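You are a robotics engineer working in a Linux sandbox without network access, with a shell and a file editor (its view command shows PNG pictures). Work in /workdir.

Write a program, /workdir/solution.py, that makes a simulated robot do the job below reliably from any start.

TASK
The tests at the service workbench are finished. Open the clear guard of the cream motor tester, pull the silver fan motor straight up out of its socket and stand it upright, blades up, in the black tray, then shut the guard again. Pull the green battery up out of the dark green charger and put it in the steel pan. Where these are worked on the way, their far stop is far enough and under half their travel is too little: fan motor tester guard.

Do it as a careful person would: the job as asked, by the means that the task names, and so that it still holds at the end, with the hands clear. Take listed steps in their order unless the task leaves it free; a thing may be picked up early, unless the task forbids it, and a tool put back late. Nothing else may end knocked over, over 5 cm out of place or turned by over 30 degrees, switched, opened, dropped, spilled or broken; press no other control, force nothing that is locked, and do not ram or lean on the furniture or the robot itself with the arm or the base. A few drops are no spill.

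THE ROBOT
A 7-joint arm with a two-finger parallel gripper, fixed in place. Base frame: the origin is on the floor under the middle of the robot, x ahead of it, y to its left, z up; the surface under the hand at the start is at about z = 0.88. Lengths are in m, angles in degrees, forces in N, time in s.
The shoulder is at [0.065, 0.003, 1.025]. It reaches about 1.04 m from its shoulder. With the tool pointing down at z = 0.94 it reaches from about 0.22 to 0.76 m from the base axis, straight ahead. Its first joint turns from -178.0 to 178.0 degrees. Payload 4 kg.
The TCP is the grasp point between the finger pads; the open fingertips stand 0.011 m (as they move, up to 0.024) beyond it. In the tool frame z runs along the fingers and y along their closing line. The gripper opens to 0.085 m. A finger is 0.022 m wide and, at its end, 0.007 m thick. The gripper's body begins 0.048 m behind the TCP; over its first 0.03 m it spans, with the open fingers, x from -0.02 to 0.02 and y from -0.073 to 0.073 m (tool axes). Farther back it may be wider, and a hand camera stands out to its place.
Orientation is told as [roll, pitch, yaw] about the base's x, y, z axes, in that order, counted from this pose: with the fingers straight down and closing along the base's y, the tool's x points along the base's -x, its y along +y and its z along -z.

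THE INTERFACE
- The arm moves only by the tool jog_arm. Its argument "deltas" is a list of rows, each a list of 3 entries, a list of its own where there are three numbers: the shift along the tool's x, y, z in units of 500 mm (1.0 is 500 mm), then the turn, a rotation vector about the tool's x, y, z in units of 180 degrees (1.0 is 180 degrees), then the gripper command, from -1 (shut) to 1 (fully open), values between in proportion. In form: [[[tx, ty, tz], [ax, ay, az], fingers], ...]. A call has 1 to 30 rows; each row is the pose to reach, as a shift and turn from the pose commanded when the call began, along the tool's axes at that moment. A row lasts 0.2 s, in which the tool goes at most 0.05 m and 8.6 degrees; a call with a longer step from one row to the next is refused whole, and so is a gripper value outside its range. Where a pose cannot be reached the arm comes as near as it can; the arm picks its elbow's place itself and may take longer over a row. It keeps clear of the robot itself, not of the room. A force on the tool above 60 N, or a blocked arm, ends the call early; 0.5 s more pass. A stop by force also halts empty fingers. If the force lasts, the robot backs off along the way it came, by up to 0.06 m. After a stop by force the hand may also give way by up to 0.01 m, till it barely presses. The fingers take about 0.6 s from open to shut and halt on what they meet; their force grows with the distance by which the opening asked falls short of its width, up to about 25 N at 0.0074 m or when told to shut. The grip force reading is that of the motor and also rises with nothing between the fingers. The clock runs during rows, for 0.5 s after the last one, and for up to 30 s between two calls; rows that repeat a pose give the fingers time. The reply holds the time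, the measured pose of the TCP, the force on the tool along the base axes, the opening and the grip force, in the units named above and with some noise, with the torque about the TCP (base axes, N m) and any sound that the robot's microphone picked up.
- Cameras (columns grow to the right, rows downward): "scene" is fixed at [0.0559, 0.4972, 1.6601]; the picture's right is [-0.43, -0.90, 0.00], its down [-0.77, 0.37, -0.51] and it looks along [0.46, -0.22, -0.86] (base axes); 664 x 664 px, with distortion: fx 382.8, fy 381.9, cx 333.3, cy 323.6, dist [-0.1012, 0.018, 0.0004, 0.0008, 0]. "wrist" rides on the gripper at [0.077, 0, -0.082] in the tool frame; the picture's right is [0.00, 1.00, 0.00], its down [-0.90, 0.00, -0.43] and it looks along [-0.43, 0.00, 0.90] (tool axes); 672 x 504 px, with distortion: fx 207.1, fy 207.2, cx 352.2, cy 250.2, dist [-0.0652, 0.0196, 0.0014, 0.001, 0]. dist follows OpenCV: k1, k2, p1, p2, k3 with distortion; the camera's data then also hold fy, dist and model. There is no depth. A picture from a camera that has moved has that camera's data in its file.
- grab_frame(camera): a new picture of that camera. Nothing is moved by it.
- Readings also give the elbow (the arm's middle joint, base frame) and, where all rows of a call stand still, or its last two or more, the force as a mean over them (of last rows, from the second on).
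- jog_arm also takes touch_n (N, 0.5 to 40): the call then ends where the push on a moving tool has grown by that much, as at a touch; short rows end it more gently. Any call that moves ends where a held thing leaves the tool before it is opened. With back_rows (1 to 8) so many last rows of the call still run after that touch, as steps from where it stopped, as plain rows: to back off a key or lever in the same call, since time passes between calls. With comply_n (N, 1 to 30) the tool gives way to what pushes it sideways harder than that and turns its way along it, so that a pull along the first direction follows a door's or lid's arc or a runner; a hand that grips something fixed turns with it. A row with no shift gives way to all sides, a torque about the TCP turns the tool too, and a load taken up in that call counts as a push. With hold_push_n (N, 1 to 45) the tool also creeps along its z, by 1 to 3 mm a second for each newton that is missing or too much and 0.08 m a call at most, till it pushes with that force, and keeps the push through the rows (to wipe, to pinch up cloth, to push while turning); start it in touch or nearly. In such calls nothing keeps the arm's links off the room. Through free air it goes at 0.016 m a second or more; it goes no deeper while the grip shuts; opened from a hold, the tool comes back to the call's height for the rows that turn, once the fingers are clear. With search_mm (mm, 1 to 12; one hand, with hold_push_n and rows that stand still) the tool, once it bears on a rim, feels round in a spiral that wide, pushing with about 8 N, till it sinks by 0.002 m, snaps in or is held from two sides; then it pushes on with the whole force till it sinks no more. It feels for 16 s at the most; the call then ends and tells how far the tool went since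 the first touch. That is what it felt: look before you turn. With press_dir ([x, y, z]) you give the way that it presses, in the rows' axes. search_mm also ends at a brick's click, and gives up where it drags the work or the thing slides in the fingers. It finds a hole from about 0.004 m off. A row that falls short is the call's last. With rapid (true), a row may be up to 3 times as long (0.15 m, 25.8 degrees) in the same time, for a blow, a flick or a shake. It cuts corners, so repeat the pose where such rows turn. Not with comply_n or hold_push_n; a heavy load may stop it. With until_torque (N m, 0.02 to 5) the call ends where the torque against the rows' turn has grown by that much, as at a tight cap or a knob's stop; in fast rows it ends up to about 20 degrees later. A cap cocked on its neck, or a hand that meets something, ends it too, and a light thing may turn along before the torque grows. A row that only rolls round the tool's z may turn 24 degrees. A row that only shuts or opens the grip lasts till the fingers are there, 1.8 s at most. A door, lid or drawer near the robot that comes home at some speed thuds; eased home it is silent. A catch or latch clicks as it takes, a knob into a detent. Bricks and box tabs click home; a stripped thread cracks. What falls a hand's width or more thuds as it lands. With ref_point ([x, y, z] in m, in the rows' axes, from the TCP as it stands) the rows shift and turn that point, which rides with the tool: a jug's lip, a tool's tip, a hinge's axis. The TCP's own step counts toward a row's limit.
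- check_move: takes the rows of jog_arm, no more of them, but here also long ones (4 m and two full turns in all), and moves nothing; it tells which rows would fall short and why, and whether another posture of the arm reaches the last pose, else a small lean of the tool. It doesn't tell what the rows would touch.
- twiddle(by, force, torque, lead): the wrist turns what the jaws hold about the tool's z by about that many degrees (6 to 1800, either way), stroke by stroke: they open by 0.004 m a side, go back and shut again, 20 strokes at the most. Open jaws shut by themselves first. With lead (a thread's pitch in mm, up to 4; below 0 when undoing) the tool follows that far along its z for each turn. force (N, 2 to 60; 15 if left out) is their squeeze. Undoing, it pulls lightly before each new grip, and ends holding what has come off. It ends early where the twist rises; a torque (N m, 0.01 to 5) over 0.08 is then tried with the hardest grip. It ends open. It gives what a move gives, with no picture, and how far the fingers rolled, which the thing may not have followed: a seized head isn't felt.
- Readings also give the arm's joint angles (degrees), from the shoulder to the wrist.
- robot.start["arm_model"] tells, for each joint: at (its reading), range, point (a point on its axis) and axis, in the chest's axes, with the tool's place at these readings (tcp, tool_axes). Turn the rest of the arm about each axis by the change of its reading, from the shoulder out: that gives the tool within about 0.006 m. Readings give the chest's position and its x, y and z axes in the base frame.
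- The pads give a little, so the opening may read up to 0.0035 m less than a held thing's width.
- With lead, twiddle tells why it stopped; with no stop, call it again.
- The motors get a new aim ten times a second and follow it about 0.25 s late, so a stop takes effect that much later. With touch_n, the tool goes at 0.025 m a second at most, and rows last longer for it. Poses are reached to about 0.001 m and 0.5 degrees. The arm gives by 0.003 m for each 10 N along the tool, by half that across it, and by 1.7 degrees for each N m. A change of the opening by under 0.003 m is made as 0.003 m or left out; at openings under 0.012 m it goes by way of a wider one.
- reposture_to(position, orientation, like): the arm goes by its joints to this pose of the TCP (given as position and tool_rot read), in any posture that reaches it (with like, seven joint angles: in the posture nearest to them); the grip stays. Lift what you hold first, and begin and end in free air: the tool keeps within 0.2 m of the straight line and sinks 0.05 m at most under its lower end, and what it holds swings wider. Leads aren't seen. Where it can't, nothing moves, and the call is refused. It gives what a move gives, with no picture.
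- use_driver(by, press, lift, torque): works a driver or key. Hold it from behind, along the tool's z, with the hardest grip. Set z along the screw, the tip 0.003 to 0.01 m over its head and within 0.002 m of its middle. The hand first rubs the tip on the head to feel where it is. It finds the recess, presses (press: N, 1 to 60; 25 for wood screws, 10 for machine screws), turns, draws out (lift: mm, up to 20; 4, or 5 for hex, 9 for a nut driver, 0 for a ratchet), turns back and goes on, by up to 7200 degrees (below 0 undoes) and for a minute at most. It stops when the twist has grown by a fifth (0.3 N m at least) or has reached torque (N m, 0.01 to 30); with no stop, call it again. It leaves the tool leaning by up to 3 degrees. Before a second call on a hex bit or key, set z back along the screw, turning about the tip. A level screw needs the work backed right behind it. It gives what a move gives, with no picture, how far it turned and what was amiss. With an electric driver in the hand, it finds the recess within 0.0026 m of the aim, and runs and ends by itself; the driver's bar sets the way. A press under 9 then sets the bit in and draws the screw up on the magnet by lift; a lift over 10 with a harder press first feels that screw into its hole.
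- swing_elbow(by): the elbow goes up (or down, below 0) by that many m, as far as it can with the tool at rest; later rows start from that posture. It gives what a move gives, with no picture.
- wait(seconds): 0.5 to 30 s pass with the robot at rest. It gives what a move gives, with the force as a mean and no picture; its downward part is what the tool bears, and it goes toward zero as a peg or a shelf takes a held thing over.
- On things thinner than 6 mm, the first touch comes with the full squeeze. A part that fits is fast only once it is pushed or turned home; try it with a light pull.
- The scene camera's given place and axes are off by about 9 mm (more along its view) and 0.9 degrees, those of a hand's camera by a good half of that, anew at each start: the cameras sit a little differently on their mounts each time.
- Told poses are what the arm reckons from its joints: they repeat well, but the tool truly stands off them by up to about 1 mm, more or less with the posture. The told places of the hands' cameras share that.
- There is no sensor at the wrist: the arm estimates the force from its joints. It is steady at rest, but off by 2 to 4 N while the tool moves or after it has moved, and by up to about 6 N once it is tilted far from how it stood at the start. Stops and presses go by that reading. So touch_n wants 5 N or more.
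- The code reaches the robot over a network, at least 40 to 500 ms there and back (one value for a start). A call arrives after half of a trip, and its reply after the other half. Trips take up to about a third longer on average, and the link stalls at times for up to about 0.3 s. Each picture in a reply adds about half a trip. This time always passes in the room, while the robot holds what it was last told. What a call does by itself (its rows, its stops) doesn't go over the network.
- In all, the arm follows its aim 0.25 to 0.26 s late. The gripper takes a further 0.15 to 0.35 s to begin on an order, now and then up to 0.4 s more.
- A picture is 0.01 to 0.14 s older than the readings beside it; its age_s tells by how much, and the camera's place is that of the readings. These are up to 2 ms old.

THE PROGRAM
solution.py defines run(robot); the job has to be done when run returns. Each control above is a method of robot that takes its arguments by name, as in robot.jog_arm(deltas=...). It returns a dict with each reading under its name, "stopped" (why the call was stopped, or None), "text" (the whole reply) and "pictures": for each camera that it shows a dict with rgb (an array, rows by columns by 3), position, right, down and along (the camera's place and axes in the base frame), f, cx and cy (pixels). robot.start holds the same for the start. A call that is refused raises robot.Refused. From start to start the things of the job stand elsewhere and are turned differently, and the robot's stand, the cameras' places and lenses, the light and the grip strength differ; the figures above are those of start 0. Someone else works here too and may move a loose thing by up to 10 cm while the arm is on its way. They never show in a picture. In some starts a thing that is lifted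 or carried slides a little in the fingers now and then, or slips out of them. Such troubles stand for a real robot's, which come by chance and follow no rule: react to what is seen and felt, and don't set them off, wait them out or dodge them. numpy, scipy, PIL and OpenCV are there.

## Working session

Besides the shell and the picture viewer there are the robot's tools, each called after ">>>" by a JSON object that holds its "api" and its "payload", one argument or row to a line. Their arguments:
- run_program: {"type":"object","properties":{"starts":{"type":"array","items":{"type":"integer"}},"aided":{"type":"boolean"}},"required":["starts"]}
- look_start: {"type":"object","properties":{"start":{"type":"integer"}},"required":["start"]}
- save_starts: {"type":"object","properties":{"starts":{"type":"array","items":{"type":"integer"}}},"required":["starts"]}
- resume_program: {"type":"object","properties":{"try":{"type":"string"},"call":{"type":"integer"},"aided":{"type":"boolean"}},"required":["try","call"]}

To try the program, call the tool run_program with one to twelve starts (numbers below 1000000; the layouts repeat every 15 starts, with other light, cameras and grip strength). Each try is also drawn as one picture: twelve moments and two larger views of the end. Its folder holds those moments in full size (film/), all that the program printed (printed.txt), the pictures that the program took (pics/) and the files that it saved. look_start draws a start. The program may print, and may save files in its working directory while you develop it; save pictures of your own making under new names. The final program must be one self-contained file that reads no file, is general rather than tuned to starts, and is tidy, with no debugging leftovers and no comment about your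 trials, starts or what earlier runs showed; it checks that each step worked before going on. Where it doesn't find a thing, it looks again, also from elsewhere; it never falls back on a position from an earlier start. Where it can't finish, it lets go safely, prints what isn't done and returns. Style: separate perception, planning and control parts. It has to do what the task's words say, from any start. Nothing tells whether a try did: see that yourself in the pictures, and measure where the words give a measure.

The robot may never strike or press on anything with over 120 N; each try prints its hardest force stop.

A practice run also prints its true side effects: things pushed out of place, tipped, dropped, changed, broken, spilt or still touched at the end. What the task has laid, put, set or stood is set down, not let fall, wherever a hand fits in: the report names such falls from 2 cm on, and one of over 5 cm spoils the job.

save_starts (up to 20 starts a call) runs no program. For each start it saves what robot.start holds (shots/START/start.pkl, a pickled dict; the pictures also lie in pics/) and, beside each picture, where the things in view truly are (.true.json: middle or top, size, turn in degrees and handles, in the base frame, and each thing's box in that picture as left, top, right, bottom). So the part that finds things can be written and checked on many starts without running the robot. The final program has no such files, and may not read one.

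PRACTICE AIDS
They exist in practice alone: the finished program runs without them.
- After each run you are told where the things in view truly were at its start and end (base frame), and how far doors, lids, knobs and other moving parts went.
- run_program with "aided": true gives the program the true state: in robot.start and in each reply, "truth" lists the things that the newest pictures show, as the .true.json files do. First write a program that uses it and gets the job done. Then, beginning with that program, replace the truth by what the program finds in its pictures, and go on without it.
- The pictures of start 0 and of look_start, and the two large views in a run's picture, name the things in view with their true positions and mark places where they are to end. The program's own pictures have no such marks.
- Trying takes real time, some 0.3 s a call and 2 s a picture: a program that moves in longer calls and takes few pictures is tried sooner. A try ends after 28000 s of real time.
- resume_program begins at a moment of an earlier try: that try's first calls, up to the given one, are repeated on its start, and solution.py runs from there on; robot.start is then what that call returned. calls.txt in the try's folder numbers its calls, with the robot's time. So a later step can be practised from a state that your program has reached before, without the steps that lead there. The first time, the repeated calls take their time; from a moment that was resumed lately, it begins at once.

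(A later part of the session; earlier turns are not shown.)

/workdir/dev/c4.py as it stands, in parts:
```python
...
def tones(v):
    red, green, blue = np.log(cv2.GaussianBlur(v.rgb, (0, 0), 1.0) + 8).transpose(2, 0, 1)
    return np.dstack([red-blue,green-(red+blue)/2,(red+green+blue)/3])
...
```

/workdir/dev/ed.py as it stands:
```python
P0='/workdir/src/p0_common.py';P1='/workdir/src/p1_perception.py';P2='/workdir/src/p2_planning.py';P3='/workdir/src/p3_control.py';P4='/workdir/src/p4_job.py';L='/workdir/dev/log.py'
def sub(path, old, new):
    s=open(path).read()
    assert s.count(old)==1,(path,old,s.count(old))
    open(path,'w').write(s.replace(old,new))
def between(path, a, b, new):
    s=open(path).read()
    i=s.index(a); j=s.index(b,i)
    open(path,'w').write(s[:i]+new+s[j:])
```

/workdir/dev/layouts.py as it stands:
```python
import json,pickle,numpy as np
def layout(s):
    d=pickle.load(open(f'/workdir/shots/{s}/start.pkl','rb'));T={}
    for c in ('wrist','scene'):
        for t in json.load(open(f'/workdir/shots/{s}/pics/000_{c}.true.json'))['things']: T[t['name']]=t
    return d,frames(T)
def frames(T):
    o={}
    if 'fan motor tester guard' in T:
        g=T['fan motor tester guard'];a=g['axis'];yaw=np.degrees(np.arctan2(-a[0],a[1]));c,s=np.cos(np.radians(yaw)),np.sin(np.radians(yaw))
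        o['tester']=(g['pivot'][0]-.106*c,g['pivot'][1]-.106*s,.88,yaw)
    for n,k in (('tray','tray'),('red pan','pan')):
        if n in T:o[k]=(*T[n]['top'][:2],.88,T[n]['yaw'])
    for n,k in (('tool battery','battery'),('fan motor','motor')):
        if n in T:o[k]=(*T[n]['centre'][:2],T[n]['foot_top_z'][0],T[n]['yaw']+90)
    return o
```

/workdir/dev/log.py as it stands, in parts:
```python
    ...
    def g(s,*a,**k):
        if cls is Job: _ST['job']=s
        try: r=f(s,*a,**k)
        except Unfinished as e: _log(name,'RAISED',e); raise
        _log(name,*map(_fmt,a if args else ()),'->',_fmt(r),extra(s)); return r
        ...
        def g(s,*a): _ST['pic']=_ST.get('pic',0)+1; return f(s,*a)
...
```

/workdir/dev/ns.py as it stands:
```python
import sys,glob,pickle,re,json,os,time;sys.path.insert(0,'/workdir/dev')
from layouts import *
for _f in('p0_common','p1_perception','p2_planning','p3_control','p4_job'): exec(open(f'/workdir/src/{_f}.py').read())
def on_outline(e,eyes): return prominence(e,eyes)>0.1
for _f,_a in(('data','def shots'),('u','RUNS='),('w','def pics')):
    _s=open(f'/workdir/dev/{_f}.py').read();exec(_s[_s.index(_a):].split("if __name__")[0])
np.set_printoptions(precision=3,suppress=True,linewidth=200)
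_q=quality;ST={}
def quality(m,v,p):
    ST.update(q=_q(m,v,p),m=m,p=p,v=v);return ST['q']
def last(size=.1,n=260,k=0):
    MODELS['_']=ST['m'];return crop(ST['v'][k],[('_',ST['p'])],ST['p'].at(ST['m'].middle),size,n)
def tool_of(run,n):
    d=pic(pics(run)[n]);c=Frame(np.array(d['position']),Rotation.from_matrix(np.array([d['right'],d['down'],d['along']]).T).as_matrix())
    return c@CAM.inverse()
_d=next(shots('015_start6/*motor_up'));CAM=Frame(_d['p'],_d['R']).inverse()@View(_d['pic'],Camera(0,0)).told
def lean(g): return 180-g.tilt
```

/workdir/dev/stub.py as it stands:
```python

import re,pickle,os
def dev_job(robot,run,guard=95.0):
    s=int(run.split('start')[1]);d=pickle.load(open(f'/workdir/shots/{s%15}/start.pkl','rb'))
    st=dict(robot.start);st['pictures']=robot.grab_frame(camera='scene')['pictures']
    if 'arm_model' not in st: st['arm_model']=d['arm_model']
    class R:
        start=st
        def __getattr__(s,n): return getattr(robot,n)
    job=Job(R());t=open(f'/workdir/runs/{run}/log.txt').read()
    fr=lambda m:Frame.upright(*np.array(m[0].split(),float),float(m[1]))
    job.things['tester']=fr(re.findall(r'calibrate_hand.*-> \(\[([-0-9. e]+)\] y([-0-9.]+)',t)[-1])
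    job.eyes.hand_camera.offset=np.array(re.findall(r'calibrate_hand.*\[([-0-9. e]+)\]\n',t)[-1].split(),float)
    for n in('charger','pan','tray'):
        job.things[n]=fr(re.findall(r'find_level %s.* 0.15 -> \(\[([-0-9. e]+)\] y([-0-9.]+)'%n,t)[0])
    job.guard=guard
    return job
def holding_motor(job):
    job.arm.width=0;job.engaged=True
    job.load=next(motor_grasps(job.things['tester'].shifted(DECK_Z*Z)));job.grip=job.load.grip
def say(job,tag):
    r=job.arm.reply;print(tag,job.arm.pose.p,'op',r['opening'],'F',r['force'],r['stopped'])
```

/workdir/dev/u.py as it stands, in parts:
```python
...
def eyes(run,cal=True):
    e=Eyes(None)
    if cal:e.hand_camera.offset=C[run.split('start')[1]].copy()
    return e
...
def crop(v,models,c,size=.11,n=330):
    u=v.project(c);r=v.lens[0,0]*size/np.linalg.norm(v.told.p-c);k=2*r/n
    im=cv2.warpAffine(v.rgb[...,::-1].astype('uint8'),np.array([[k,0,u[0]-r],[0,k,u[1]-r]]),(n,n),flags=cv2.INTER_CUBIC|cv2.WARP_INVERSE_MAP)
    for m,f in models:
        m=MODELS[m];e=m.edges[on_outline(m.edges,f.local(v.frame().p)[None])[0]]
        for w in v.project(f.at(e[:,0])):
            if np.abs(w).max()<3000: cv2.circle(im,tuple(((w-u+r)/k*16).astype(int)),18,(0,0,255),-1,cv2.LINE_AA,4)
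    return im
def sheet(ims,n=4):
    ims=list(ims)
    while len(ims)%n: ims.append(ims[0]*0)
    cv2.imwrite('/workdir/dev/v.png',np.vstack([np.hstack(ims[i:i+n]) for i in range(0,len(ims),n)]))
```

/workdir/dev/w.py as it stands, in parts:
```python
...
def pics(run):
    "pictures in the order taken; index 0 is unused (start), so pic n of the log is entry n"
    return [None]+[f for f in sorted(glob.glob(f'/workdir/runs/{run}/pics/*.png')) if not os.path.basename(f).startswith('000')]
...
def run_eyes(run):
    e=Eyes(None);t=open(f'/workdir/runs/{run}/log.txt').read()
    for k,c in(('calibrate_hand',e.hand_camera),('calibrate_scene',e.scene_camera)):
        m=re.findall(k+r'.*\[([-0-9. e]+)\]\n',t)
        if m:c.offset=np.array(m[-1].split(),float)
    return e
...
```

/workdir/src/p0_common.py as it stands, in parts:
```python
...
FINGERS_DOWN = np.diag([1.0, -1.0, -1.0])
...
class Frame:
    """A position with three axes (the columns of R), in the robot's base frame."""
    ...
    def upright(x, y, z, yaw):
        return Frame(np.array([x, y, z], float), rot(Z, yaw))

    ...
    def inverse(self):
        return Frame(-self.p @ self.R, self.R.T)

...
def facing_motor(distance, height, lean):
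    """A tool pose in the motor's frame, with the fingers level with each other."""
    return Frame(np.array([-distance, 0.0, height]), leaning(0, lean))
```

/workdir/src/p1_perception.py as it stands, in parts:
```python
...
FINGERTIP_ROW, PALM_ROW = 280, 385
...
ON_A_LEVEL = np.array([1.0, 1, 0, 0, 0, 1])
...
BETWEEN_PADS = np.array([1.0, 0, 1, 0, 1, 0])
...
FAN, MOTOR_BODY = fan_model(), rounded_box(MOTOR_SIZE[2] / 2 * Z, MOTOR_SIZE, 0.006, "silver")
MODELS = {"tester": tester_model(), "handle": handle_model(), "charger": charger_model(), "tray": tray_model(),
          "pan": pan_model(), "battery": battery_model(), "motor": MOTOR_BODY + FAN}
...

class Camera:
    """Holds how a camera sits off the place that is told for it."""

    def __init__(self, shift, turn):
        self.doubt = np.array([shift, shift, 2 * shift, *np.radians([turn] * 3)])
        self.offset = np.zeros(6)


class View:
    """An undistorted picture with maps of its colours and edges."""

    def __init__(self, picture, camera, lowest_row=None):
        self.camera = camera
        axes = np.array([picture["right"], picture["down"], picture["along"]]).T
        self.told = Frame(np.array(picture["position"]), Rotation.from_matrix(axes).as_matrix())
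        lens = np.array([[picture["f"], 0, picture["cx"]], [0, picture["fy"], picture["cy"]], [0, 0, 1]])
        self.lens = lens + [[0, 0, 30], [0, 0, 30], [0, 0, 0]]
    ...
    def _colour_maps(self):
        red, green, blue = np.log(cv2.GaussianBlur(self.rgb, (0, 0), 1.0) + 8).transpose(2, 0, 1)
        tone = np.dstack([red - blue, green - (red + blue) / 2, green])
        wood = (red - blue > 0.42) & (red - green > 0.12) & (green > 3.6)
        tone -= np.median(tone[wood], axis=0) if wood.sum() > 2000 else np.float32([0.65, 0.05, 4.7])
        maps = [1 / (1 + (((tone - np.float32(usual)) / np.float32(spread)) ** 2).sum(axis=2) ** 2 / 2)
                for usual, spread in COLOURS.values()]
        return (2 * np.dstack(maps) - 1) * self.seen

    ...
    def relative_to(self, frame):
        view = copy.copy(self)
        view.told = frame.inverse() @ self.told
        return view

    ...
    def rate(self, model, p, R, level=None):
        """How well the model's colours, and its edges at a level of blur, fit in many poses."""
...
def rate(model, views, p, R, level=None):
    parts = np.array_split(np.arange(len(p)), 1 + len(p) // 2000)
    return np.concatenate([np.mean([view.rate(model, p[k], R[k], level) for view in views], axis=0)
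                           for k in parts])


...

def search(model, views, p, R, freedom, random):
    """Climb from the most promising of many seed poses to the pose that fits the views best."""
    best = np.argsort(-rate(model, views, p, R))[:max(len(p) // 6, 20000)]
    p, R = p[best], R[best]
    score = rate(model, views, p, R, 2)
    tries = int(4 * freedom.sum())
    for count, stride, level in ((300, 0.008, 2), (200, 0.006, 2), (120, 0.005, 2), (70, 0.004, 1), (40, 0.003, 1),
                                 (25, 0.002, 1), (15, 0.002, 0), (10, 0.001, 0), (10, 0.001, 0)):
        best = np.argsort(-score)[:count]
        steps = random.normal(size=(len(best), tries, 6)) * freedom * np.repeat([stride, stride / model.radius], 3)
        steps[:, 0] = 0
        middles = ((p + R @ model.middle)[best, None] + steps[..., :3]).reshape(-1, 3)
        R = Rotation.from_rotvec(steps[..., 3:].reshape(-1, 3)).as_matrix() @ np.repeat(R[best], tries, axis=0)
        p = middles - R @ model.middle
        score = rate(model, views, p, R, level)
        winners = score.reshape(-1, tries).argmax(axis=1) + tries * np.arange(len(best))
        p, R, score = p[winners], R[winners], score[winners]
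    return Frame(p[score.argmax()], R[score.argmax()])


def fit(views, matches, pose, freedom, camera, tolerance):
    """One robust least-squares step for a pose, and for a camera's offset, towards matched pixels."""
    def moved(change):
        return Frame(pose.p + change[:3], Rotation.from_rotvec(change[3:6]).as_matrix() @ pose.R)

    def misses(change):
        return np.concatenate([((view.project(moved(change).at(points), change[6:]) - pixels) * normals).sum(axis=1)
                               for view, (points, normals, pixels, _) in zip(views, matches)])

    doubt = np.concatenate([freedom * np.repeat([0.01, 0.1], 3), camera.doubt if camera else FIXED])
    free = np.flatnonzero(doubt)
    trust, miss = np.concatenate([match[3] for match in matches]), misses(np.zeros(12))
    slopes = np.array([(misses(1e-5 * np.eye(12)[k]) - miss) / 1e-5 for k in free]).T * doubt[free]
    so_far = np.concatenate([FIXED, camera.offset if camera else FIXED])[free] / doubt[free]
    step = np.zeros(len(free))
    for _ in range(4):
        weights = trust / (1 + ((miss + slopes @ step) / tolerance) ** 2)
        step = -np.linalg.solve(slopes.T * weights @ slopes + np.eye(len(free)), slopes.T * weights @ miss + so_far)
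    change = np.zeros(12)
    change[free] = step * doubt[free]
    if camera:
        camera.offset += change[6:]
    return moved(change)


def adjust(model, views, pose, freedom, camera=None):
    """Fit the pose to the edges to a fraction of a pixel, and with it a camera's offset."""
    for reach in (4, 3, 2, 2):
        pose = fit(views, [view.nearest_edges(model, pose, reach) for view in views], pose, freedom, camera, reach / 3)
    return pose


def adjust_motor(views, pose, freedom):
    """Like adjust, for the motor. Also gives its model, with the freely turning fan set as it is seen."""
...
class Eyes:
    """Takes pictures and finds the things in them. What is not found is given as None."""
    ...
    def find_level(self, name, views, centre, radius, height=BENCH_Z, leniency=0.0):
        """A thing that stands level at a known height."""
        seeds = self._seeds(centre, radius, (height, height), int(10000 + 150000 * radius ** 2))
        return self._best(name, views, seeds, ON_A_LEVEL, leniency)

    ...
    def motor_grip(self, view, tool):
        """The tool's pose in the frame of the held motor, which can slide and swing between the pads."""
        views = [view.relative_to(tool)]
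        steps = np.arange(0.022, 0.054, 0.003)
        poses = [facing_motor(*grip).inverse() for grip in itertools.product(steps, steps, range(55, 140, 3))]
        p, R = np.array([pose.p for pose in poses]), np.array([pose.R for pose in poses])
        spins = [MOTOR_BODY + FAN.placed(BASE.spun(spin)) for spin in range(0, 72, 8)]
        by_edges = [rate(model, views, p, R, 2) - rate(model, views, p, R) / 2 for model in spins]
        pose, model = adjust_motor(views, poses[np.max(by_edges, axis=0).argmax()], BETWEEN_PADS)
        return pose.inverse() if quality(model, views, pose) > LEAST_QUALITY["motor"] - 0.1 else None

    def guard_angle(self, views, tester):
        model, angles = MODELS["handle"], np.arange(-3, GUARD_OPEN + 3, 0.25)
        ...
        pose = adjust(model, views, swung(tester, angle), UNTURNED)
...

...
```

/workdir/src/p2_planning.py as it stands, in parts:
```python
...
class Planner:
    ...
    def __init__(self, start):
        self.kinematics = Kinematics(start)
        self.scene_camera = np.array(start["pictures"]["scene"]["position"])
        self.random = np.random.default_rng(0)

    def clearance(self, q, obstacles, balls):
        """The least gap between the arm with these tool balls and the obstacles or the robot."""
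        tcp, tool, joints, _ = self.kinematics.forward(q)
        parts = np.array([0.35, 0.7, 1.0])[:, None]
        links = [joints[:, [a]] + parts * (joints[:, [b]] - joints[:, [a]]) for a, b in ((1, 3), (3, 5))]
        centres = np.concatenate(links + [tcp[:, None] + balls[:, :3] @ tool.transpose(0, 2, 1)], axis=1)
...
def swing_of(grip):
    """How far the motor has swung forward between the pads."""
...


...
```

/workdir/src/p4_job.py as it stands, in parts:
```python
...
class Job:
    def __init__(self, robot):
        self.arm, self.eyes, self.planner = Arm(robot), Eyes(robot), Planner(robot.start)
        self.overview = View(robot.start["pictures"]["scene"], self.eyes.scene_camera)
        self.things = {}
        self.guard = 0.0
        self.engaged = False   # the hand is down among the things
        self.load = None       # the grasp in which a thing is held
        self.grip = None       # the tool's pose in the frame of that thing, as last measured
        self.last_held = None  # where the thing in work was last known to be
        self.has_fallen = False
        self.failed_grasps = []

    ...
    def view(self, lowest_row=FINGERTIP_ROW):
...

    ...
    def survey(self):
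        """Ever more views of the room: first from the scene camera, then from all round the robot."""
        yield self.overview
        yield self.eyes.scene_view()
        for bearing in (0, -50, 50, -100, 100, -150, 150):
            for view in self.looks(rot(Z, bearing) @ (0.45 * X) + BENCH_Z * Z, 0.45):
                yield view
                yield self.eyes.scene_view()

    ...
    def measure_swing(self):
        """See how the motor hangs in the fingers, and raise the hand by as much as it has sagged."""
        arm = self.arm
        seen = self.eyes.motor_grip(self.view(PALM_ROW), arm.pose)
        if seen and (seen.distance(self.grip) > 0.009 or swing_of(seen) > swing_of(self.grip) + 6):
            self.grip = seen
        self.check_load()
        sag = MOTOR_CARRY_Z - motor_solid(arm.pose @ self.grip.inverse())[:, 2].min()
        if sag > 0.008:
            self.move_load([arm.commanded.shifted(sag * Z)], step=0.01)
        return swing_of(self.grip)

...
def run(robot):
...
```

```bash
cd /workdir/dev; python - <<'E'
from ed import *
between(P1,'class Camera:','class View:','''class Camera:
    """Holds how a camera sits off the place that is told for it, and how it renders colours."""

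    def __init__(self, shift, turn):
        self.doubt = np.array([shift, shift, 2 * shift, *np.radians([turn] * 3)])
        self.offset = np.zeros(6)
        self.tones = np.empty((0, 3), np.float32)

    def wood_tone(self, tones):
        """The tone of the bench, which is the warmest large surface in these tones and all before."""
        self.tones = np.vstack([self.tones, tones[tones[:, 2] > 3.6]])
        warmth = self.tones[:, 0]
        return np.median(self.tones[warmth > np.percentile(warmth, 90) - 0.18], axis=0)


''')
between(P1,'        wood = (red - blue > 0.42)','        maps = [1 /','''        tone -= self.camera.wood_tone(tone[::8, ::8][self.seen[::8, ::8, 0] > 0])
''')
sub(P1,'''        self.random = np.random.default_rng(0)

    def hand_view''','''        self.random = np.random.default_rng(0)

    def first_views(self):
        pictures = self.robot.start["pictures"]
        return [View(pictures["scene"], self.scene_camera), View(pictures["wrist"], self.hand_camera, FINGERTIP_ROW)]

    def hand_view''')
sub(P4,'''        self.overview = View(robot.start["pictures"]["scene"], self.eyes.scene_camera)
''','''        self.first_views = self.eyes.first_views()
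''')
sub(P4,'''        """Ever more views of the room: first from the scene camera, then from all round the robot."""
        yield self.overview
''','''        """Ever more views of the room: first those at hand, then from all round the robot."""
        yield from self.first_views
''')
sub('stub.py',"st['pictures']=robot.grab_frame(camera='scene')['pictures']","st['pictures']={c:robot.grab_frame(camera=c)['pictures'][c] for c in('scene','wrist')}")
E
cat > c8.py <<'E'
from ns import *
from multiprocessing import Pool
RUNS={}
for f in sorted(glob.glob('/workdir/runs/*/log.txt')):
    r=os.path.basename(os.path.dirname(f))
    if 'calibrate_hand' in open(f).read() and r not in('033_start21','033_start23'): RUNS[int(r.split('start')[1])]=r
N=r'([-0-9. e]+)'
def one(run):
    t=open(f'/workdir/runs/{run}/log.txt').read();e=run_eyes(run);F=pics(run)
    View(pic(f'/workdir/runs/{run}/pics/000_wrist.png'),e.hand_camera,280);out={}
    T=re.findall(r'calibrate_hand.*-> \(\['+N+r'\] y([-0-9.]+)',t)[-1];T=Frame.upright(*np.array(T[0].split(),float),float(T[1]))
    want={}
    for m in re.finditer(r'find_level (\w+) \[1\] \['+N+r'\] (0.15|0.1 0.94\d*) -> \(\['+N+r'\] y([-0-9.]+) t0.0\) q([0-9.]+).* pic(\d+)',t):
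        want.setdefault(int(m[7]),[]).append((m[1],Frame.upright(*np.array(m[4].split(),float),float(m[5])),float(m[6])))
    for n in range(1,min(len(F),26)):
        if 'wrist' not in F[n]: continue
        v=view(e,run,n)
        for name,P,q in want.get(n,[]):
            if name=='tester': P=T
            out.setdefault(name,[]).append(quality(MODELS[name],[v],adjust(MODELS[name],[v],P,ON_A_LEVEL)))
        if 6<n<11:
            a=e.guard_angle([v],T)
            if a is not None: out.setdefault('handle',[]).append(ST['q'])
    return run,out
if __name__=='__main__':
    with Pool(2) as P:
        for r,o in P.imap(one,[RUNS[k] for k in sorted(RUNS)]): print('%-12s'%r,*['%s %s'%(k,' '.join('%.2f'%x for x in o.get(k,[]))) for k in('tester','charger','tray','pan','battery','handle')],sep=' | ',flush=True)
E
time OMP_NUM_THREADS=1 python c8.py
```

```text
021_start0   | tester 0.77 | charger 0.61 0.64 | tray 0.75 0.76 | pan 0.72 0.72 | battery 0.95 | handle 0.82 0.91
023_start2   | tester 0.80 | charger 0.58 | tray 0.75 0.73 | pan 0.77 | battery  | handle 0.86 0.91
021_start5   | tester 0.78 | charger 0.62 0.62 | tray 0.79 0.78 | pan 0.83 0.79 | battery 0.94 | handle 0.84 0.89
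023_start6   | tester 0.77 | charger 0.62 0.63 | tray 0.85 0.85 | pan 0.73 0.70 | battery 0.94 | handle 0.91 0.96
020_start10  | tester 0.76 | charger 0.59 | tray 0.75 0.78 | pan 0.74 | battery  | handle 0.59
021_start12  | tester 0.80 | charger 0.60 0.61 | tray 0.77 0.77 | pan 0.79 0.77 | battery 0.94 | handle 0.92 0.95
022_start13  | tester 0.76 | charger 0.61 0.59 | tray 0.70 0.71 | pan 0.79 0.70 | battery 0.94 | handle 0.84 0.92
022_start14  | tester 0.81 | charger 0.60 0.59 | tray 0.72 0.72 | pan 0.78 0.73 | battery 0.95 | handle 0.96 0.96
023_start15  | tester 0.81 | charger 0.61 0.65 | tray 0.71 0.75 | pan 0.70 0.71 | battery 0.89 | handle 0.86 0.89
022_start16  | tester 0.81 | charger 0.65 0.61 | tray 0.74 0.69 | pan 0.79 0.72 | battery 0.93 | handle 0.88 0.94
022_start17  | tester 0.79 | charger 0.55 0.55 | tray 0.74 0.72 | pan 0.77 0.73 | battery 0.92 | handle 0.88 0.94
022_start18  | tester 0.80 | charger 0.58 0.58 | tray 0.79 0.81 | pan 0.75 0.74 | battery 0.95 | handle 0.86 0.92
023_start19  | tester 0.66 | charger 0.62 0.63 | tray 0.83 0.81 | pan 0.83 0.79 | battery 0.94 | handle 0.82 0.89 0.92
033_start20  | tester 0.82 | charger 0.59 | tray 0.78 0.77 0.81 | pan 0.81 | battery  | handle 0.84 0.90
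034_start21  | tester 0.74 | charger 0.61 0.62 | tray 0.86 0.86 | pan 0.81 0.77 | battery 0.94 | handle 0.91 0.96
033_start22  | tester 0.81 | charger 0.63 | tray 0.75 0.73 0.76 | pan 0.72 | battery  | handle 0.92 0.96
034_start24  | tester 0.82 | charger 0.63 | tray 0.78 | pan 0.70 | battery  | handle 0.88 0.88 0.91
034_start25  | tester 0.80 | charger 0.61 | tray 0.80 0.78 0.79 | pan 0.77 | battery  | handle 0.74 0.89 0.94
034_start26  | tester 0.73 | charger 0.60 0.64 | tray 0.76 0.77 | pan 0.75 0.69 | battery 0.94 | handle 0.87 0.92
034_start27  | tester 0.76 | charger 0.58 0.58 | tray 0.77 0.79 | pan 0.78 0.77 | battery 0.93 | handle 0.93 0.96
034_start28  | tester 0.78 | charger 0.61 0.59 | tray 0.70 0.73 | pan 0.80 0.74 | battery 0.94 | handle 0.86 0.94
real	0m57.812s
user	1m43.076s
sys	0m1.787s
```

```bash
cd /workdir/dev; cat m5.py | head -40; cat > c9.py <<'E'
from ns import *
def grip_pics(run):
    t=open(f'/workdir/runs/{run}/log.txt').read();out=[];n=0
    for l in t.split('\n'):
        m=re.search(r' pic(\d+)$',l)
        if m: n=int(m[1])
        m=re.search(r'motor_grip -> (.*)',l)
        if m: n+=1;out.append((n,m[1]))
    return out
def prime(run):
    e=run_eyes(run)
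    for f in sorted(glob.glob(f'/workdir/runs/{run}/pics/*wrist.png'))[:7]: View(pic(f),e.hand_camera,280)
    return e
if __name__=='__main__':
  ims=[]
  for run,ks in(('034_start25',(0,1,2,3)),('033_start22',(0,1,2,4)),('033_start20',(0,1,2,5))):
    e=prime(run);G=grip_pics(run)
    for k in ks:
        n,old=G[k];v=View(pic(pics(run)[n]),e.hand_camera,PALM_ROW);g=e.motor_grip(v,tool_of(run,n))
        print(run,n,old,'|',g and(g.p,round(g.tilt,1)),'%.2f'%ST['q']);ims.append(last(.085,320))
  sheet(ims,4)
E
python c9.py
```

```text
from ns import *
e=run_eyes('023_start19')
for run,n0,c in(('026_start19',7,(.546,-.362,.967)),('027_start19',1,(.517,-.206,.926)),('027_start19',10,(.519,-.211,.925)),('027_start19',19,(.53,-.206,.917)),('028_start19',1,(.386,-.204,.921)),('029_start19',1,(.345,-.183,.931))):
  for ns in(range(n0,n0+3),range(n0+3,n0+6),range(n0,n0+6)):
    if run[:3]=='026': ns=[n for n in range(ns[0]-1,ns[-1]) if n>6]
    V=[view(e,run,n+2) for n in ns];t=time.time();e.find_loose('motor',V,np.array(c),.02);p=ST['p']
    side=min((p.spun(a) for a in(0,90,180,270)),key=lambda f:f.R[2,0]+.01*f.R[0,0])
    print(run,list(ns),p.p,'yaw %.0f tilt %.0f roll %.1f q%.2f'%(wrap(p.yaw,90),p.tilt,np.degrees(np.arcsin(side.R[2,1])),ST['q']),'%.0fs'%(time.time()-t))
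034_start25 13 ([-0.029  0.     0.039] y180.0 t83.2) q0.59 | (array([-0.029,  0.   ,  0.039]), 83.2) 0.58
034_start25 14 ([-0.027  0.     0.033] y0.0 t116.9) q0.69 | (array([-0.027,  0.   ,  0.033]), 116.8) 0.70
034_start25 15 ([-0.029  0.     0.044] y180.0 t89.1) q0.59 | (array([-0.027,  0.   ,  0.043]), 89.4) 0.59
034_start25 16 ([-0.027  0.     0.033] y0.0 t116.7) q0.71 | (array([-0.027,  0.   ,  0.033]), 117.0) 0.71
033_start22 12 ([-0.026  0.     0.032] y0.0 t117.0) q0.66 | (array([-0.027,  0.   ,  0.032]), 117.0) 0.68
033_start22 13 ([-0.037  0.     0.042] y0.0 t91.4) q0.64 | (array([-0.039,  0.   ,  0.034]), 76.4) 0.57
033_start22 14 ([-0.04   0.     0.033] y180.0 t73.3) q0.57 | (array([-0.039,  0.   ,  0.034]), 78.9) 0.61
033_start22 16 ([-0.038  0.     0.043] y180.0 t88.3) q0.59 | (array([-0.038,  0.   ,  0.043]), 88.2) 0.61
033_start20 12 ([-0.036  0.     0.041] y0.0 t122.9) q0.60 | (array([-0.028,  0.   ,  0.033]), 117.6) 0.67
033_start20 21 ([-0.027  0.     0.033] y0.0 t106.1) q0.69 | (array([-0.027,  0.   ,  0.033]), 106.5) 0.68
033_start20 22 ([-0.045  0.     0.047] y180.0 t87.6) q0.71 | (array([-0.045,  0.   ,  0.047]), 87.6) 0.70
033_start20 34 ([-0.026  0.     0.032] y0.0 t113.8) q0.66 | (array([-0.026,  0.   ,  0.032]), 114.5) 0.64
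```

View /workdir/dev/v.png

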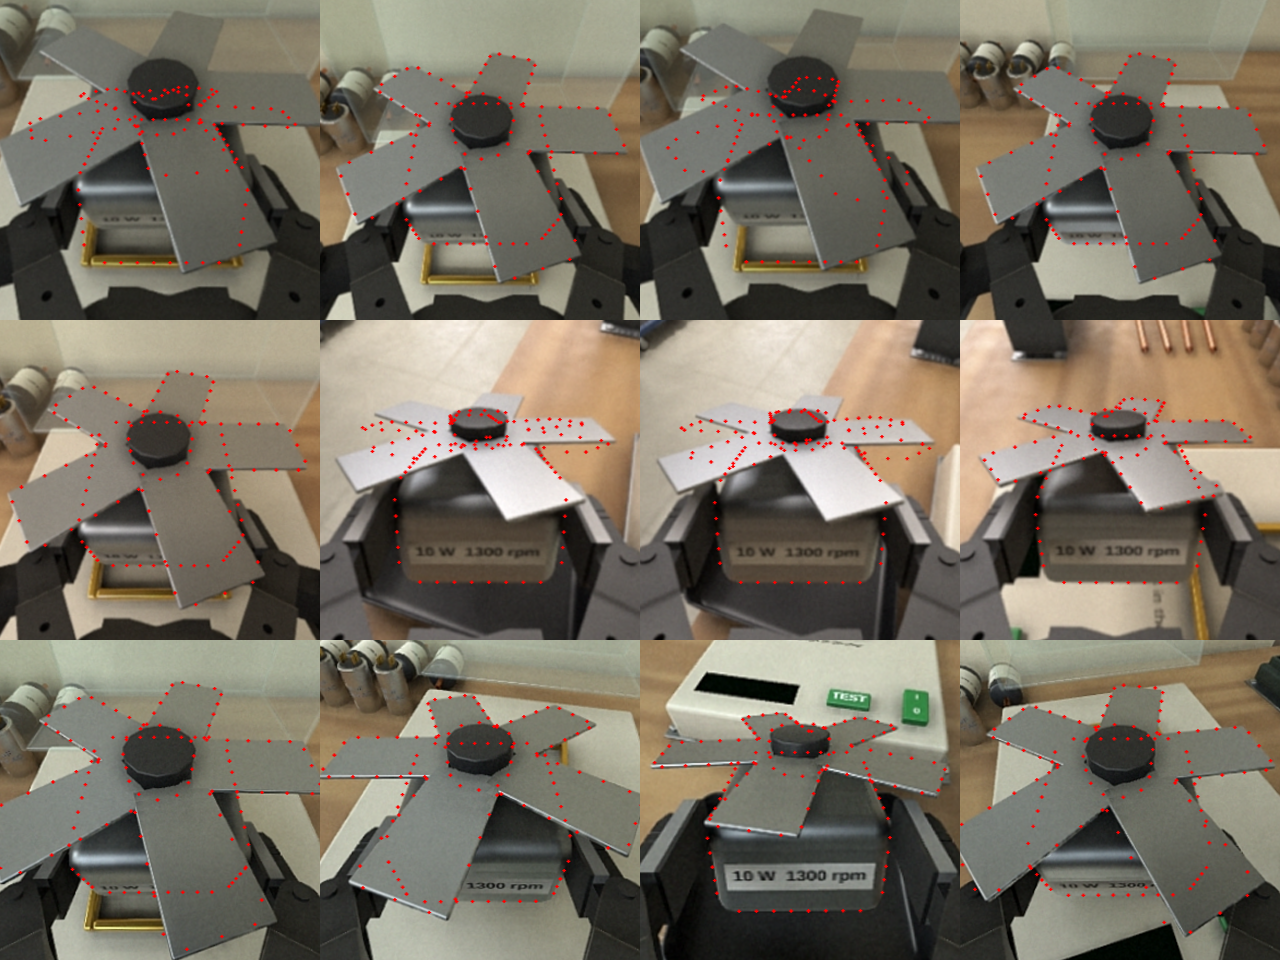

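```bash
cd /workdir/dev; cat > c10.py <<'E'
from c9 import *
from multiprocessing import Pool
def motor_grip(self, view, tool):
    views = [view.relative_to(tool)]
    low, high = np.array([0.020, 0.022, 55, 0]), np.array([0.054, 0.054, 140, 72])
    def score(grips, level):
        R = FINGERS_DOWN @ Rotation.from_rotvec(grips[:, [2]] * Y, degrees=True).as_matrix()
        p = R[:, :, 0] * grips[:, [0]] - R[:, :, 2] * grips[:, [1]]
        spun = R @ Rotation.from_rotvec(grips[:, [3]] * Z, degrees=True).as_matrix()
        return sum(w*(rate(m, views, p, A, level) - CW*rate(m, views, p, A) / 2) for m, A, w in ((FAN, spun, 1), (MOTOR_BODY, R, BW)))
    grips = self.random.uniform(low, high, (20000, 4))
    s = score(grips, 2)
    for count, stride, level in ((500,.05,2),(300,.04,2),(150,.03,2),(80,.02,1),(40,.015,1),(20,.01,1),(10,.01,0)):
        best=np.argsort(-s)[:count]
        steps=self.random.normal(size=(count,12,4))*stride*(high-low);steps[:,0]=0
        grips=(grips[best,None]+steps).reshape(-1,4);s=score(grips,level)
        w=s.reshape(count,12).argmax(1)+12*np.arange(count);grips,s=grips[w],s[w]
    pose, model = adjust_motor(views, facing_motor(*grips[s.argmax(),:3]).inverse(), BETWEEN_PADS)
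    quality(model, views, pose)
    return pose.inverse()
CW=float(os.environ.get('CW',1));BW=float(os.environ.get('BW',.5))
RUNS=[os.path.basename(os.path.dirname(f)) for f in sorted(glob.glob('/workdir/runs/*/log.txt')) if 'calibrate_hand' in open(f).read() and 'motor_grip' in open(f).read()]
RUNS=[r for r in RUNS if r[:3]>='022']
def one(run):
    e=prime(run);out=[]
    for n,old in grip_pics(run):
        v=View(pic(pics(run)[n]),e.hand_camera,PALM_ROW);t=time.time();g=(e.motor_grip if os.environ.get('SRC') else lambda *a:motor_grip(e,*a))(v,tool_of(run,n));t=time.time()-t
        im=last(.085,210);cv2.putText(im,'%s:%d %.0f'%(run[-2:],n,g.tilt),(3,12),0,.4,(255,0,0),1)
        out.append(('%d:%.0f,%.0f,%.0f q%.2f'%(n,-1000*g.p[0],1000*g.p[2],g.tilt,ST['q']),im if abs(g.tilt-116)>5 else None,t))
    return run,out
if __name__=='__main__':
    ims=[]
    with Pool(2) as P:
        for r,o in P.imap(one,RUNS): print(r,*[x[0] for x in o],'%.1fs'%o[0][2],sep=' | ',flush=True);ims+=[x[1] for x in o if x[1] is not None]
    sheet(ims,6)
E
time OMP_NUM_THREADS=1 python c10.py
```

```text
022_start13 | 14:59,41,116 q0.37 | 0.9s
022_start14 | 16:32,37,45 q0.05 | 0.7s
022_start16 | 14:51,40,36 q-0.25 | 0.8s
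022_start17 | 14:22,28,39 q0.24 | 0.7s
022_start18 | 14:22,35,44 q0.25 | 0.7s
022_start19 | 16:21,30,34 q0.14 | 0.7s
023_start15 | 12:26,33,116 q0.66 | 13:26,33,116 q0.69 | 0.6s
023_start19 | 14:26,32,117 q0.68 | 15:27,34,113 q0.69 | 0.7s
023_start2 | 12:26,33,118 q0.65 | 13:24,31,118 q0.66 | 0.9s
023_start6 | 12:28,32,117 q0.68 | 13:28,32,117 q0.72 | 0.8s
033_start20 | 12:27,32,117 q0.68 | 21:27,33,106 q0.69 | 22:45,47,88 q0.70 | 23:45,47,88 q0.69 | 24:45,47,88 q0.68 | 34:27,32,114 q0.63 | 35:27,32,114 q0.67 | 0.7s
033_start22 | 12:27,32,117 q0.68 | 13:38,42,91 q0.63 | 14:37,42,91 q0.63 | 15:37,42,91 q0.62 | 16:39,43,88 q0.66 | 28:28,35,116 q0.68 | 29:28,34,116 q0.65 | 0.8s
033_start23 | 13:35,33,116 q0.64 | 14:37,34,116 q0.58 | 0.7s
034_start21 | 12:22,27,117 q0.66 | 13:22,27,118 q0.68 | 0.7s
034_start25 | 13:27,33,117 q0.68 | 14:27,33,117 q0.70 | 15:27,33,117 q0.69 | 16:27,33,117 q0.71 | 33:27,34,117 q0.71 | 34:28,34,117 q0.72 | 0.6s
034_start26 | 12:29,33,118 q0.62 | 13:27,31,118 q0.67 | 0.8s
034_start27 | 12:26,33,117 q0.68 | 13:26,32,117 q0.73 | 1.0s
034_start28 | 12:27,31,117 q0.67 | 13:28,30,108 q0.55 | 0.6s
real	0m39.459s
user	1m6.931s
sys	0m0.628s
```

View /workdir/dev/v.png

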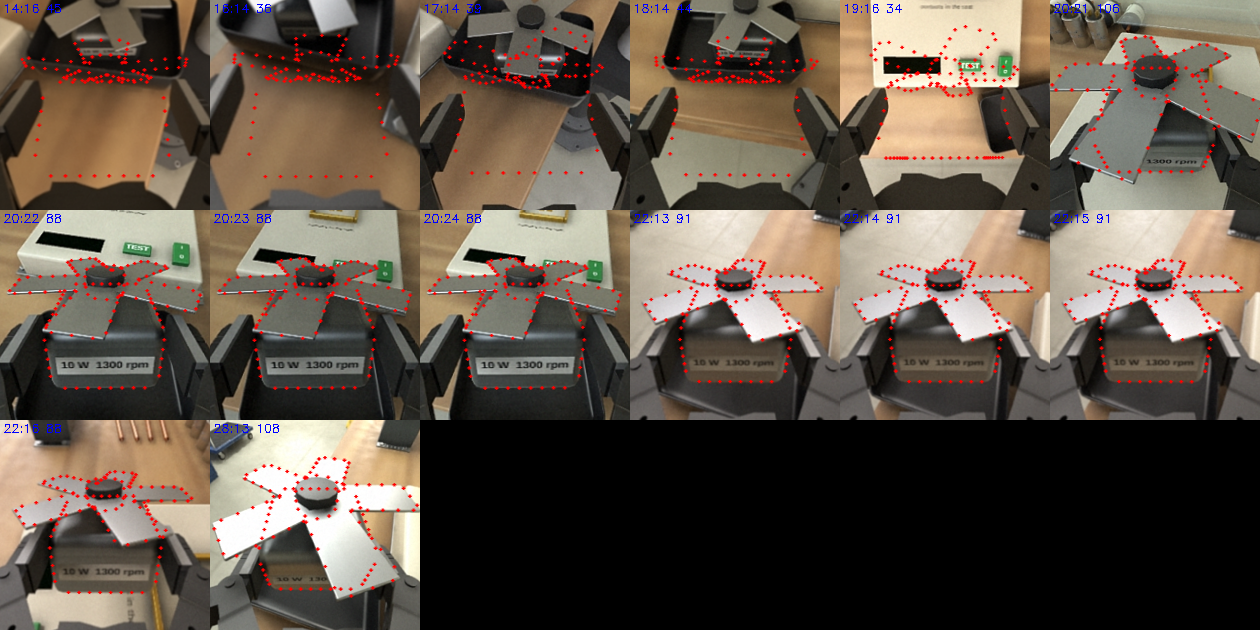

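```bash
cd /workdir/dev; cp -r ../src /tmp/src_before; python - <<'E'
from ed import *
between(P1,'def search(','def fit(','''def climb(score, states, strides, random):
    """Climb from many states (rows of numbers) to the best one; score rates states at a level of blur."""
    rating, tries = score(states, 2), 4 * np.count_nonzero(strides)
    for count, size, level in ((300, 8, 2), (200, 6, 2), (120, 5, 2), (70, 4, 1), (40, 3, 1), (25, 2, 1), (15, 2, 0),
                               (10, 1, 0), (10, 1, 0)):
        best = states[np.argsort(-rating)[:count]]
        steps = random.normal(size=(len(best), tries, len(strides))) * size * strides
        steps[:, 0] = 0
        states = (best[:, None] + steps).reshape(-1, len(strides))
        rating = score(states, level)
        winners = rating.reshape(-1, tries).argmax(axis=1) + tries * np.arange(len(best))
        states, rating = states[winners], rating[winners]
    return states[rating.argmax()]


def search(model, views, p, R, freedom, random):
    """The pose that fits the views best, starting from the most promising of many seed poses."""
    def poses(states):
        turns = Rotation.from_rotvec(states[..., 3:]).as_matrix()
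        return states[..., :3] - turns @ model.middle, turns

    best = np.argsort(-rate(model, views, p, R))[:max(len(p) // 6, 20000)]
    seeds = np.c_[p[best] + R[best] @ model.middle, Rotation.from_matrix(R[best]).as_rotvec()]
    strides = 0.001 * freedom * np.repeat([1, 1 / model.radius], 3)
    return Frame(*poses(climb(lambda states, level: rate(model, views, *poses(states), level), seeds, strides, random)))


''')
between(P1,'''        views = [view.relative_to(tool)]
        steps =''','''        return pose.inverse() if quality''','''        def by_edges(model, p, R, level):
            return rate(model, views, p, R, level) - rate(model, views, p, R) / 2

        def score(states, level):
            distance, height, lean, spin = states.T[..., None]
            R = FINGERS_DOWN @ Rotation.from_rotvec(lean * Y, degrees=True).as_matrix()
            p, spun = R @ X * distance - R @ Z * height, R @ Rotation.from_rotvec(spin * Z, degrees=True).as_matrix()
            return by_edges(FAN, p, spun, level) + by_edges(MOTOR_BODY, p, R, level) / 2

        views = [view.relative_to(tool)]
        low, high = np.array([[0.020, 0.022, 55, 0], [0.054, 0.054, 140, 72]])
        state = climb(score, self.random.uniform(low, high, (20000, 4)), (high - low) / 160, self.random)
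        pose, model = adjust_motor(views, facing_motor(*state[:3]).inverse(), BETWEEN_PADS)
''')
sub(P4,'''seen.distance(self.grip) > 0.009 or swing_of(seen) > swing_of(self.grip) + 6):''','''seen.distance(self.grip) > 0.009 or abs(swing_of(seen) - swing_of(self.grip)) > 6):''')
E
sed -i "s/RUNS=\[r for r in RUNS if r\[:3\]>='022'\]/RUNS=[r for r in RUNS if r[:3]>='023']/" c10.py; SRC=1 OMP_NUM_THREADS=1 python c10.py; awk 'length>120' ../src/*.py; OMP_NUM_THREADS=1 python m5.py; cat s1.py | head -30
```

```text
023_start15 | 12:26,33,116 q0.66 | 13:26,33,116 q0.69 | 0.8s
023_start19 | 14:26,32,117 q0.68 | 15:27,34,113 q0.69 | 0.8s
023_start2 | 12:26,33,118 q0.65 | 13:24,31,118 q0.66 | 0.9s
023_start6 | 12:28,32,117 q0.68 | 13:28,32,117 q0.72 | 0.9s
033_start20 | 12:27,32,117 q0.68 | 21:27,33,106 q0.69 | 22:45,47,88 q0.70 | 23:45,47,88 q0.69 | 24:45,47,88 q0.69 | 34:27,32,114 q0.63 | 35:27,32,114 q0.67 | 0.7s
033_start22 | 12:27,32,117 q0.68 | 13:38,42,91 q0.63 | 14:37,42,91 q0.63 | 15:37,42,91 q0.62 | 16:39,43,88 q0.60 | 28:28,35,116 q0.68 | 29:28,34,116 q0.65 | 0.7s
033_start23 | 13:35,32,116 q0.63 | 14:37,34,116 q0.58 | 0.7s
034_start21 | 12:22,27,117 q0.66 | 13:23,27,118 q0.68 | 0.7s
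034_start25 | 13:27,33,117 q0.68 | 14:27,33,117 q0.70 | 15:27,33,117 q0.69 | 16:27,33,117 q0.71 | 33:27,34,117 q0.70 | 34:28,34,117 q0.72 | 0.8s
034_start26 | 12:29,33,118 q0.62 | 13:27,31,118 q0.67 | 1.1s
034_start27 | 12:26,33,117 q0.68 | 13:26,32,117 q0.73 | 0.6s
034_start28 | 12:27,31,117 q0.67 | 13:28,30,108 q0.55 | 0.6s
026_start19 [7, 8] [ 0.546 -0.362  0.93 ] yaw 2 tilt 0 roll -0.0 q0.66 2s
026_start19 [9, 10, 11] [ 0.546 -0.362  0.93 ] yaw -3 tilt 0 roll 0.1 q0.75 2s
026_start19 [7, 8, 9, 10, 11] [ 0.546 -0.362  0.93 ] yaw -1 tilt 0 roll 0.0 q0.74 5s
027_start19 [1, 2, 3] [ 0.515 -0.168  0.913] yaw 2 tilt 67 roll -0.2 q0.68 2s
027_start19 [4, 5, 6] [ 0.516 -0.17   0.911] yaw 4 tilt 67 roll 2.0 q0.67 2s
027_start19 [1, 2, 3, 4, 5, 6] [ 0.515 -0.168  0.913] yaw 4 tilt 67 roll 1.4 q0.66 5s
027_start19 [10, 11, 12] [ 0.518 -0.174  0.913] yaw 2 tilt 67 roll 0.1 q0.67 2s
027_start19 [13, 14, 15] [ 0.518 -0.175  0.912] yaw 3 tilt 67 roll 1.4 q0.68 3s
027_start19 [10, 11, 12, 13, 14, 15] [ 0.517 -0.175  0.912] yaw 3 tilt 67 roll 1.3 q0.67 5s
027_start19 [19, 20, 21] [ 0.528 -0.173  0.914] yaw 3 tilt 68 roll 1.3 q0.67 3s
027_start19 [22, 23, 24] [ 0.528 -0.174  0.911] yaw 3 tilt 68 roll 1.4 q0.63 3s
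027_start19 [19, 20, 21, 22, 23, 24] [ 0.528 -0.173  0.912] yaw -0 tilt 67 roll 1.3 q0.65 5s
028_start19 [1, 2, 3] [ 0.386 -0.204  0.884] yaw 30 tilt 0 roll -0.1 q0.76 3s
from ns import *
SZ={'tester':([-.04,0,.08],[.36,.28,.16]),'charger':([-.025,-.06,.04],[.19,.23,.09]),'tray':([0,0,.02],[.17,.125,.05]),'pan':([0,0,.03],[.26,.18,.06])}
for s in map(int,sys.argv[1:]):
    d,_=layout(s);L=layout(s%15)[1];th={k:Frame.upright(*L[k]) for k in('tester','tray','pan')};th['charger']=th['tester']@Frame.upright(.125,-.355,0,0)
    e=Eyes(None);v=View(d['pictures']['scene'],e.scene_camera);out=[]
    for k,f in th.items():
        e.find_level(k,[v],.1*X,.8,leniency=.1);q=ST['q'];err=ST['p'].distance(f)
        e.find_level(k,[v.without([f.at(SZ[k][0]+CORNERS*SZ[k][1])])],.1*X,.8)
        out.append('%s q%.2f %s(%.2f)'%(k,q,'' if err<.04 else 'WRONG ',ST['q']))
    print(s,*out,sep='  ',flush=True)Traceback (most recent call last):
  File "/workdir/dev/m5.py", line 6, in <module>
    V=[view(e,run,n+2) for n in ns];t=time.time();e.find_loose('motor',V,np.array(c),.02);p=ST['p']
       ~~~~^^^^^^^^^^^
  File "<string>", line 13, in view
IndexError: list index out of range
```

>>> {"api": "save_starts", "payload": {
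  "starts": [100,101,102,103,104,105,106,107,108,109,110,111,112,113,114,115,116,117,118,119]
}}

```text
shots/100: start.pkl, pics/000_scene.true.json, pics/000_wrist.true.json
shots/101: start.pkl, pics/000_scene.true.json, pics/000_wrist.true.json
shots/102: start.pkl, pics/000_scene.true.json, pics/000_wrist.true.json
shots/103: start.pkl, pics/000_scene.true.json, pics/000_wrist.true.json
shots/104: start.pkl, pics/000_scene.true.json, pics/000_wrist.true.json
shots/105: start.pkl, pics/000_scene.true.json, pics/000_wrist.true.json
shots/106: start.pkl, pics/000_scene.true.json, pics/000_wrist.true.json
shots/107: start.pkl, pics/000_scene.true.json, pics/000_wrist.true.json
shots/108: start.pkl, pics/000_scene.true.json, pics/000_wrist.true.json
shots/109: start.pkl, pics/000_scene.true.json, pics/000_wrist.true.json
shots/110: start.pkl, pics/000_scene.true.json, pics/000_wrist.true.json
shots/111: start.pkl, pics/000_scene.true.json, pics/000_wrist.true.json
shots/112: start.pkl, pics/000_scene.true.json, pics/000_wrist.true.json
shots/113: start.pkl, pics/000_scene.true.json, pics/000_wrist.true.json
shots/114: start.pkl, pics/000_scene.true.json, pics/000_wrist.true.json
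shots/115: start.pkl, pics/000_scene.true.json, pics/000_wrist.true.json
shots/116: start.pkl, pics/000_scene.true.json, pics/000_wrist.true.json
shots/117: start.pkl, pics/000_scene.true.json, pics/000_wrist.true.json
shots/118: start.pkl, pics/000_scene.true.json, pics/000_wrist.true.json
shots/119: start.pkl, pics/000_scene.true.json, pics/000_wrist.true.json
```

```bash
cd /workdir/dev; ls ../shots | tr '\n' ' '; (OMP_NUM_THREADS=1 python s1.py $(seq 100 109) > /tmp/a.txt &  OMP_NUM_THREADS=1 python s1.py $(seq 110 119) > /tmp/b.txt; wait); cat /tmp/a.txt /tmp/b.txt
```

```text
0 1 10 100 101 102 103 104 105 106 107 108 109 11 110 111 112 113 114 115 116 117 118 119 12 13 14 2 3 4 5 6 7 8 9 100  tester q0.84 (0.26)  tray q0.77 (0.48)  pan q0.70 (0.45)  charger q0.47 (0.31)
101  tester q0.84 (0.28)  tray q0.82 (0.52)  pan q0.66 (0.48)  charger q0.55 (0.28)
102  tester q0.57 (0.25)  tray q0.62 (0.42)  pan q0.65 (0.43)  charger q0.57 (0.37)
103  tester q0.80 (0.26)  tray q0.73 (0.49)  pan q0.67 (0.46)  charger q0.51 (0.23)
104  tester q0.80 (0.07)  tray q0.65 (0.38)  pan q0.60 (0.40)  charger q0.26 (0.21)
105  tester q0.78 (0.24)  tray q0.72 (0.44)  pan q0.66 (0.53)  charger q0.50 (0.22)
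106  tester q0.57 (0.23)  tray q0.51 (0.44)  pan q0.68 (0.49)  charger q0.61 (0.40)
107  tester q0.70 (0.39)  tray q0.69 (0.50)  pan q0.76 (0.51)  charger q0.57 (0.28)
108  tester q0.75 (0.16)  tray q0.84 (0.46)  pan q0.69 (0.53)  charger q0.47 (0.04)
109  tester q0.65 (0.13)  tray q0.69 (0.51)  pan q0.79 (0.49)  charger q0.64 (0.37)
110  tester q0.82 (0.27)  tray q0.76 (0.47)  pan q0.71 (0.48)  charger q0.41 WRONG (0.15)
111  tester q0.53 (0.14)  tray q0.66 (0.50)  pan q0.72 (0.65)  charger q0.56 (0.24)
112  tester q0.75 (0.21)  tray q0.74 (0.44)  pan q0.67 (0.56)  charger q0.52 (0.27)
113  tester q0.84 (0.20)  tray q0.72 (0.46)  pan q0.66 (0.46)  charger q0.46 (0.33)
114  tester q0.78 (0.19)  tray q0.62 (0.43)  pan q0.63 (0.49)  charger q0.61 (0.37)
115  tester q0.87 (0.24)  tray q0.77 (0.51)  pan q0.58 (0.49)  charger q0.51 (0.24)
116  tester q0.87 (0.27)  tray q0.81 (0.51)  pan q0.70 (0.40)  charger q0.56 (0.33)
117  tester q0.54 (0.23)  tray q0.60 (0.43)  pan q0.65 (0.32)  charger q0.62 (0.34)
118  tester q0.83 (0.27)  tray q0.73 (0.50)  pan q0.67 (0.51)  charger q0.53 (0.19)
119  tester q0.81 (0.28)  tray q0.79 (0.39)  pan q0.59 (0.57)  charger q0.51 (0.19)
```

```bash
cd /workdir/dev; cat > c11.py <<'E'
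from ns import *
ims=[]
for s in(104,110):
    d,_=layout(s);L=layout(s%15)[1];T=Frame.upright(*L['tester']);C=T@Frame.upright(.125,-.355,0,0)
    e=Eyes(None);v=View(d['pictures']['scene'],e.scene_camera)
    p=e.find_level('charger',[v],.1*X,.8,leniency=.15);print(s,ST['p'].p,ST['p'].yaw,ST['q'],C.p,C.yaw)
    ims.append(cv2.resize(d['pictures']['scene']['rgb'][...,::-1],(500,500)));ims.append(crop(v,[('charger',ST['p'])],C.p,.3,500))
sheet(ims,2)
E
python c11.py
```

```text
104 [ 0.653 -0.026  0.88 ] 0.8344799081885699 0.26192607558690584 [0.65  0.005 0.88 ] 0.0
110 [0.671 0.069 0.88 ] 0.31394201806210814 0.4336162759707524 [0.65  0.105 0.88 ] 0.0
```

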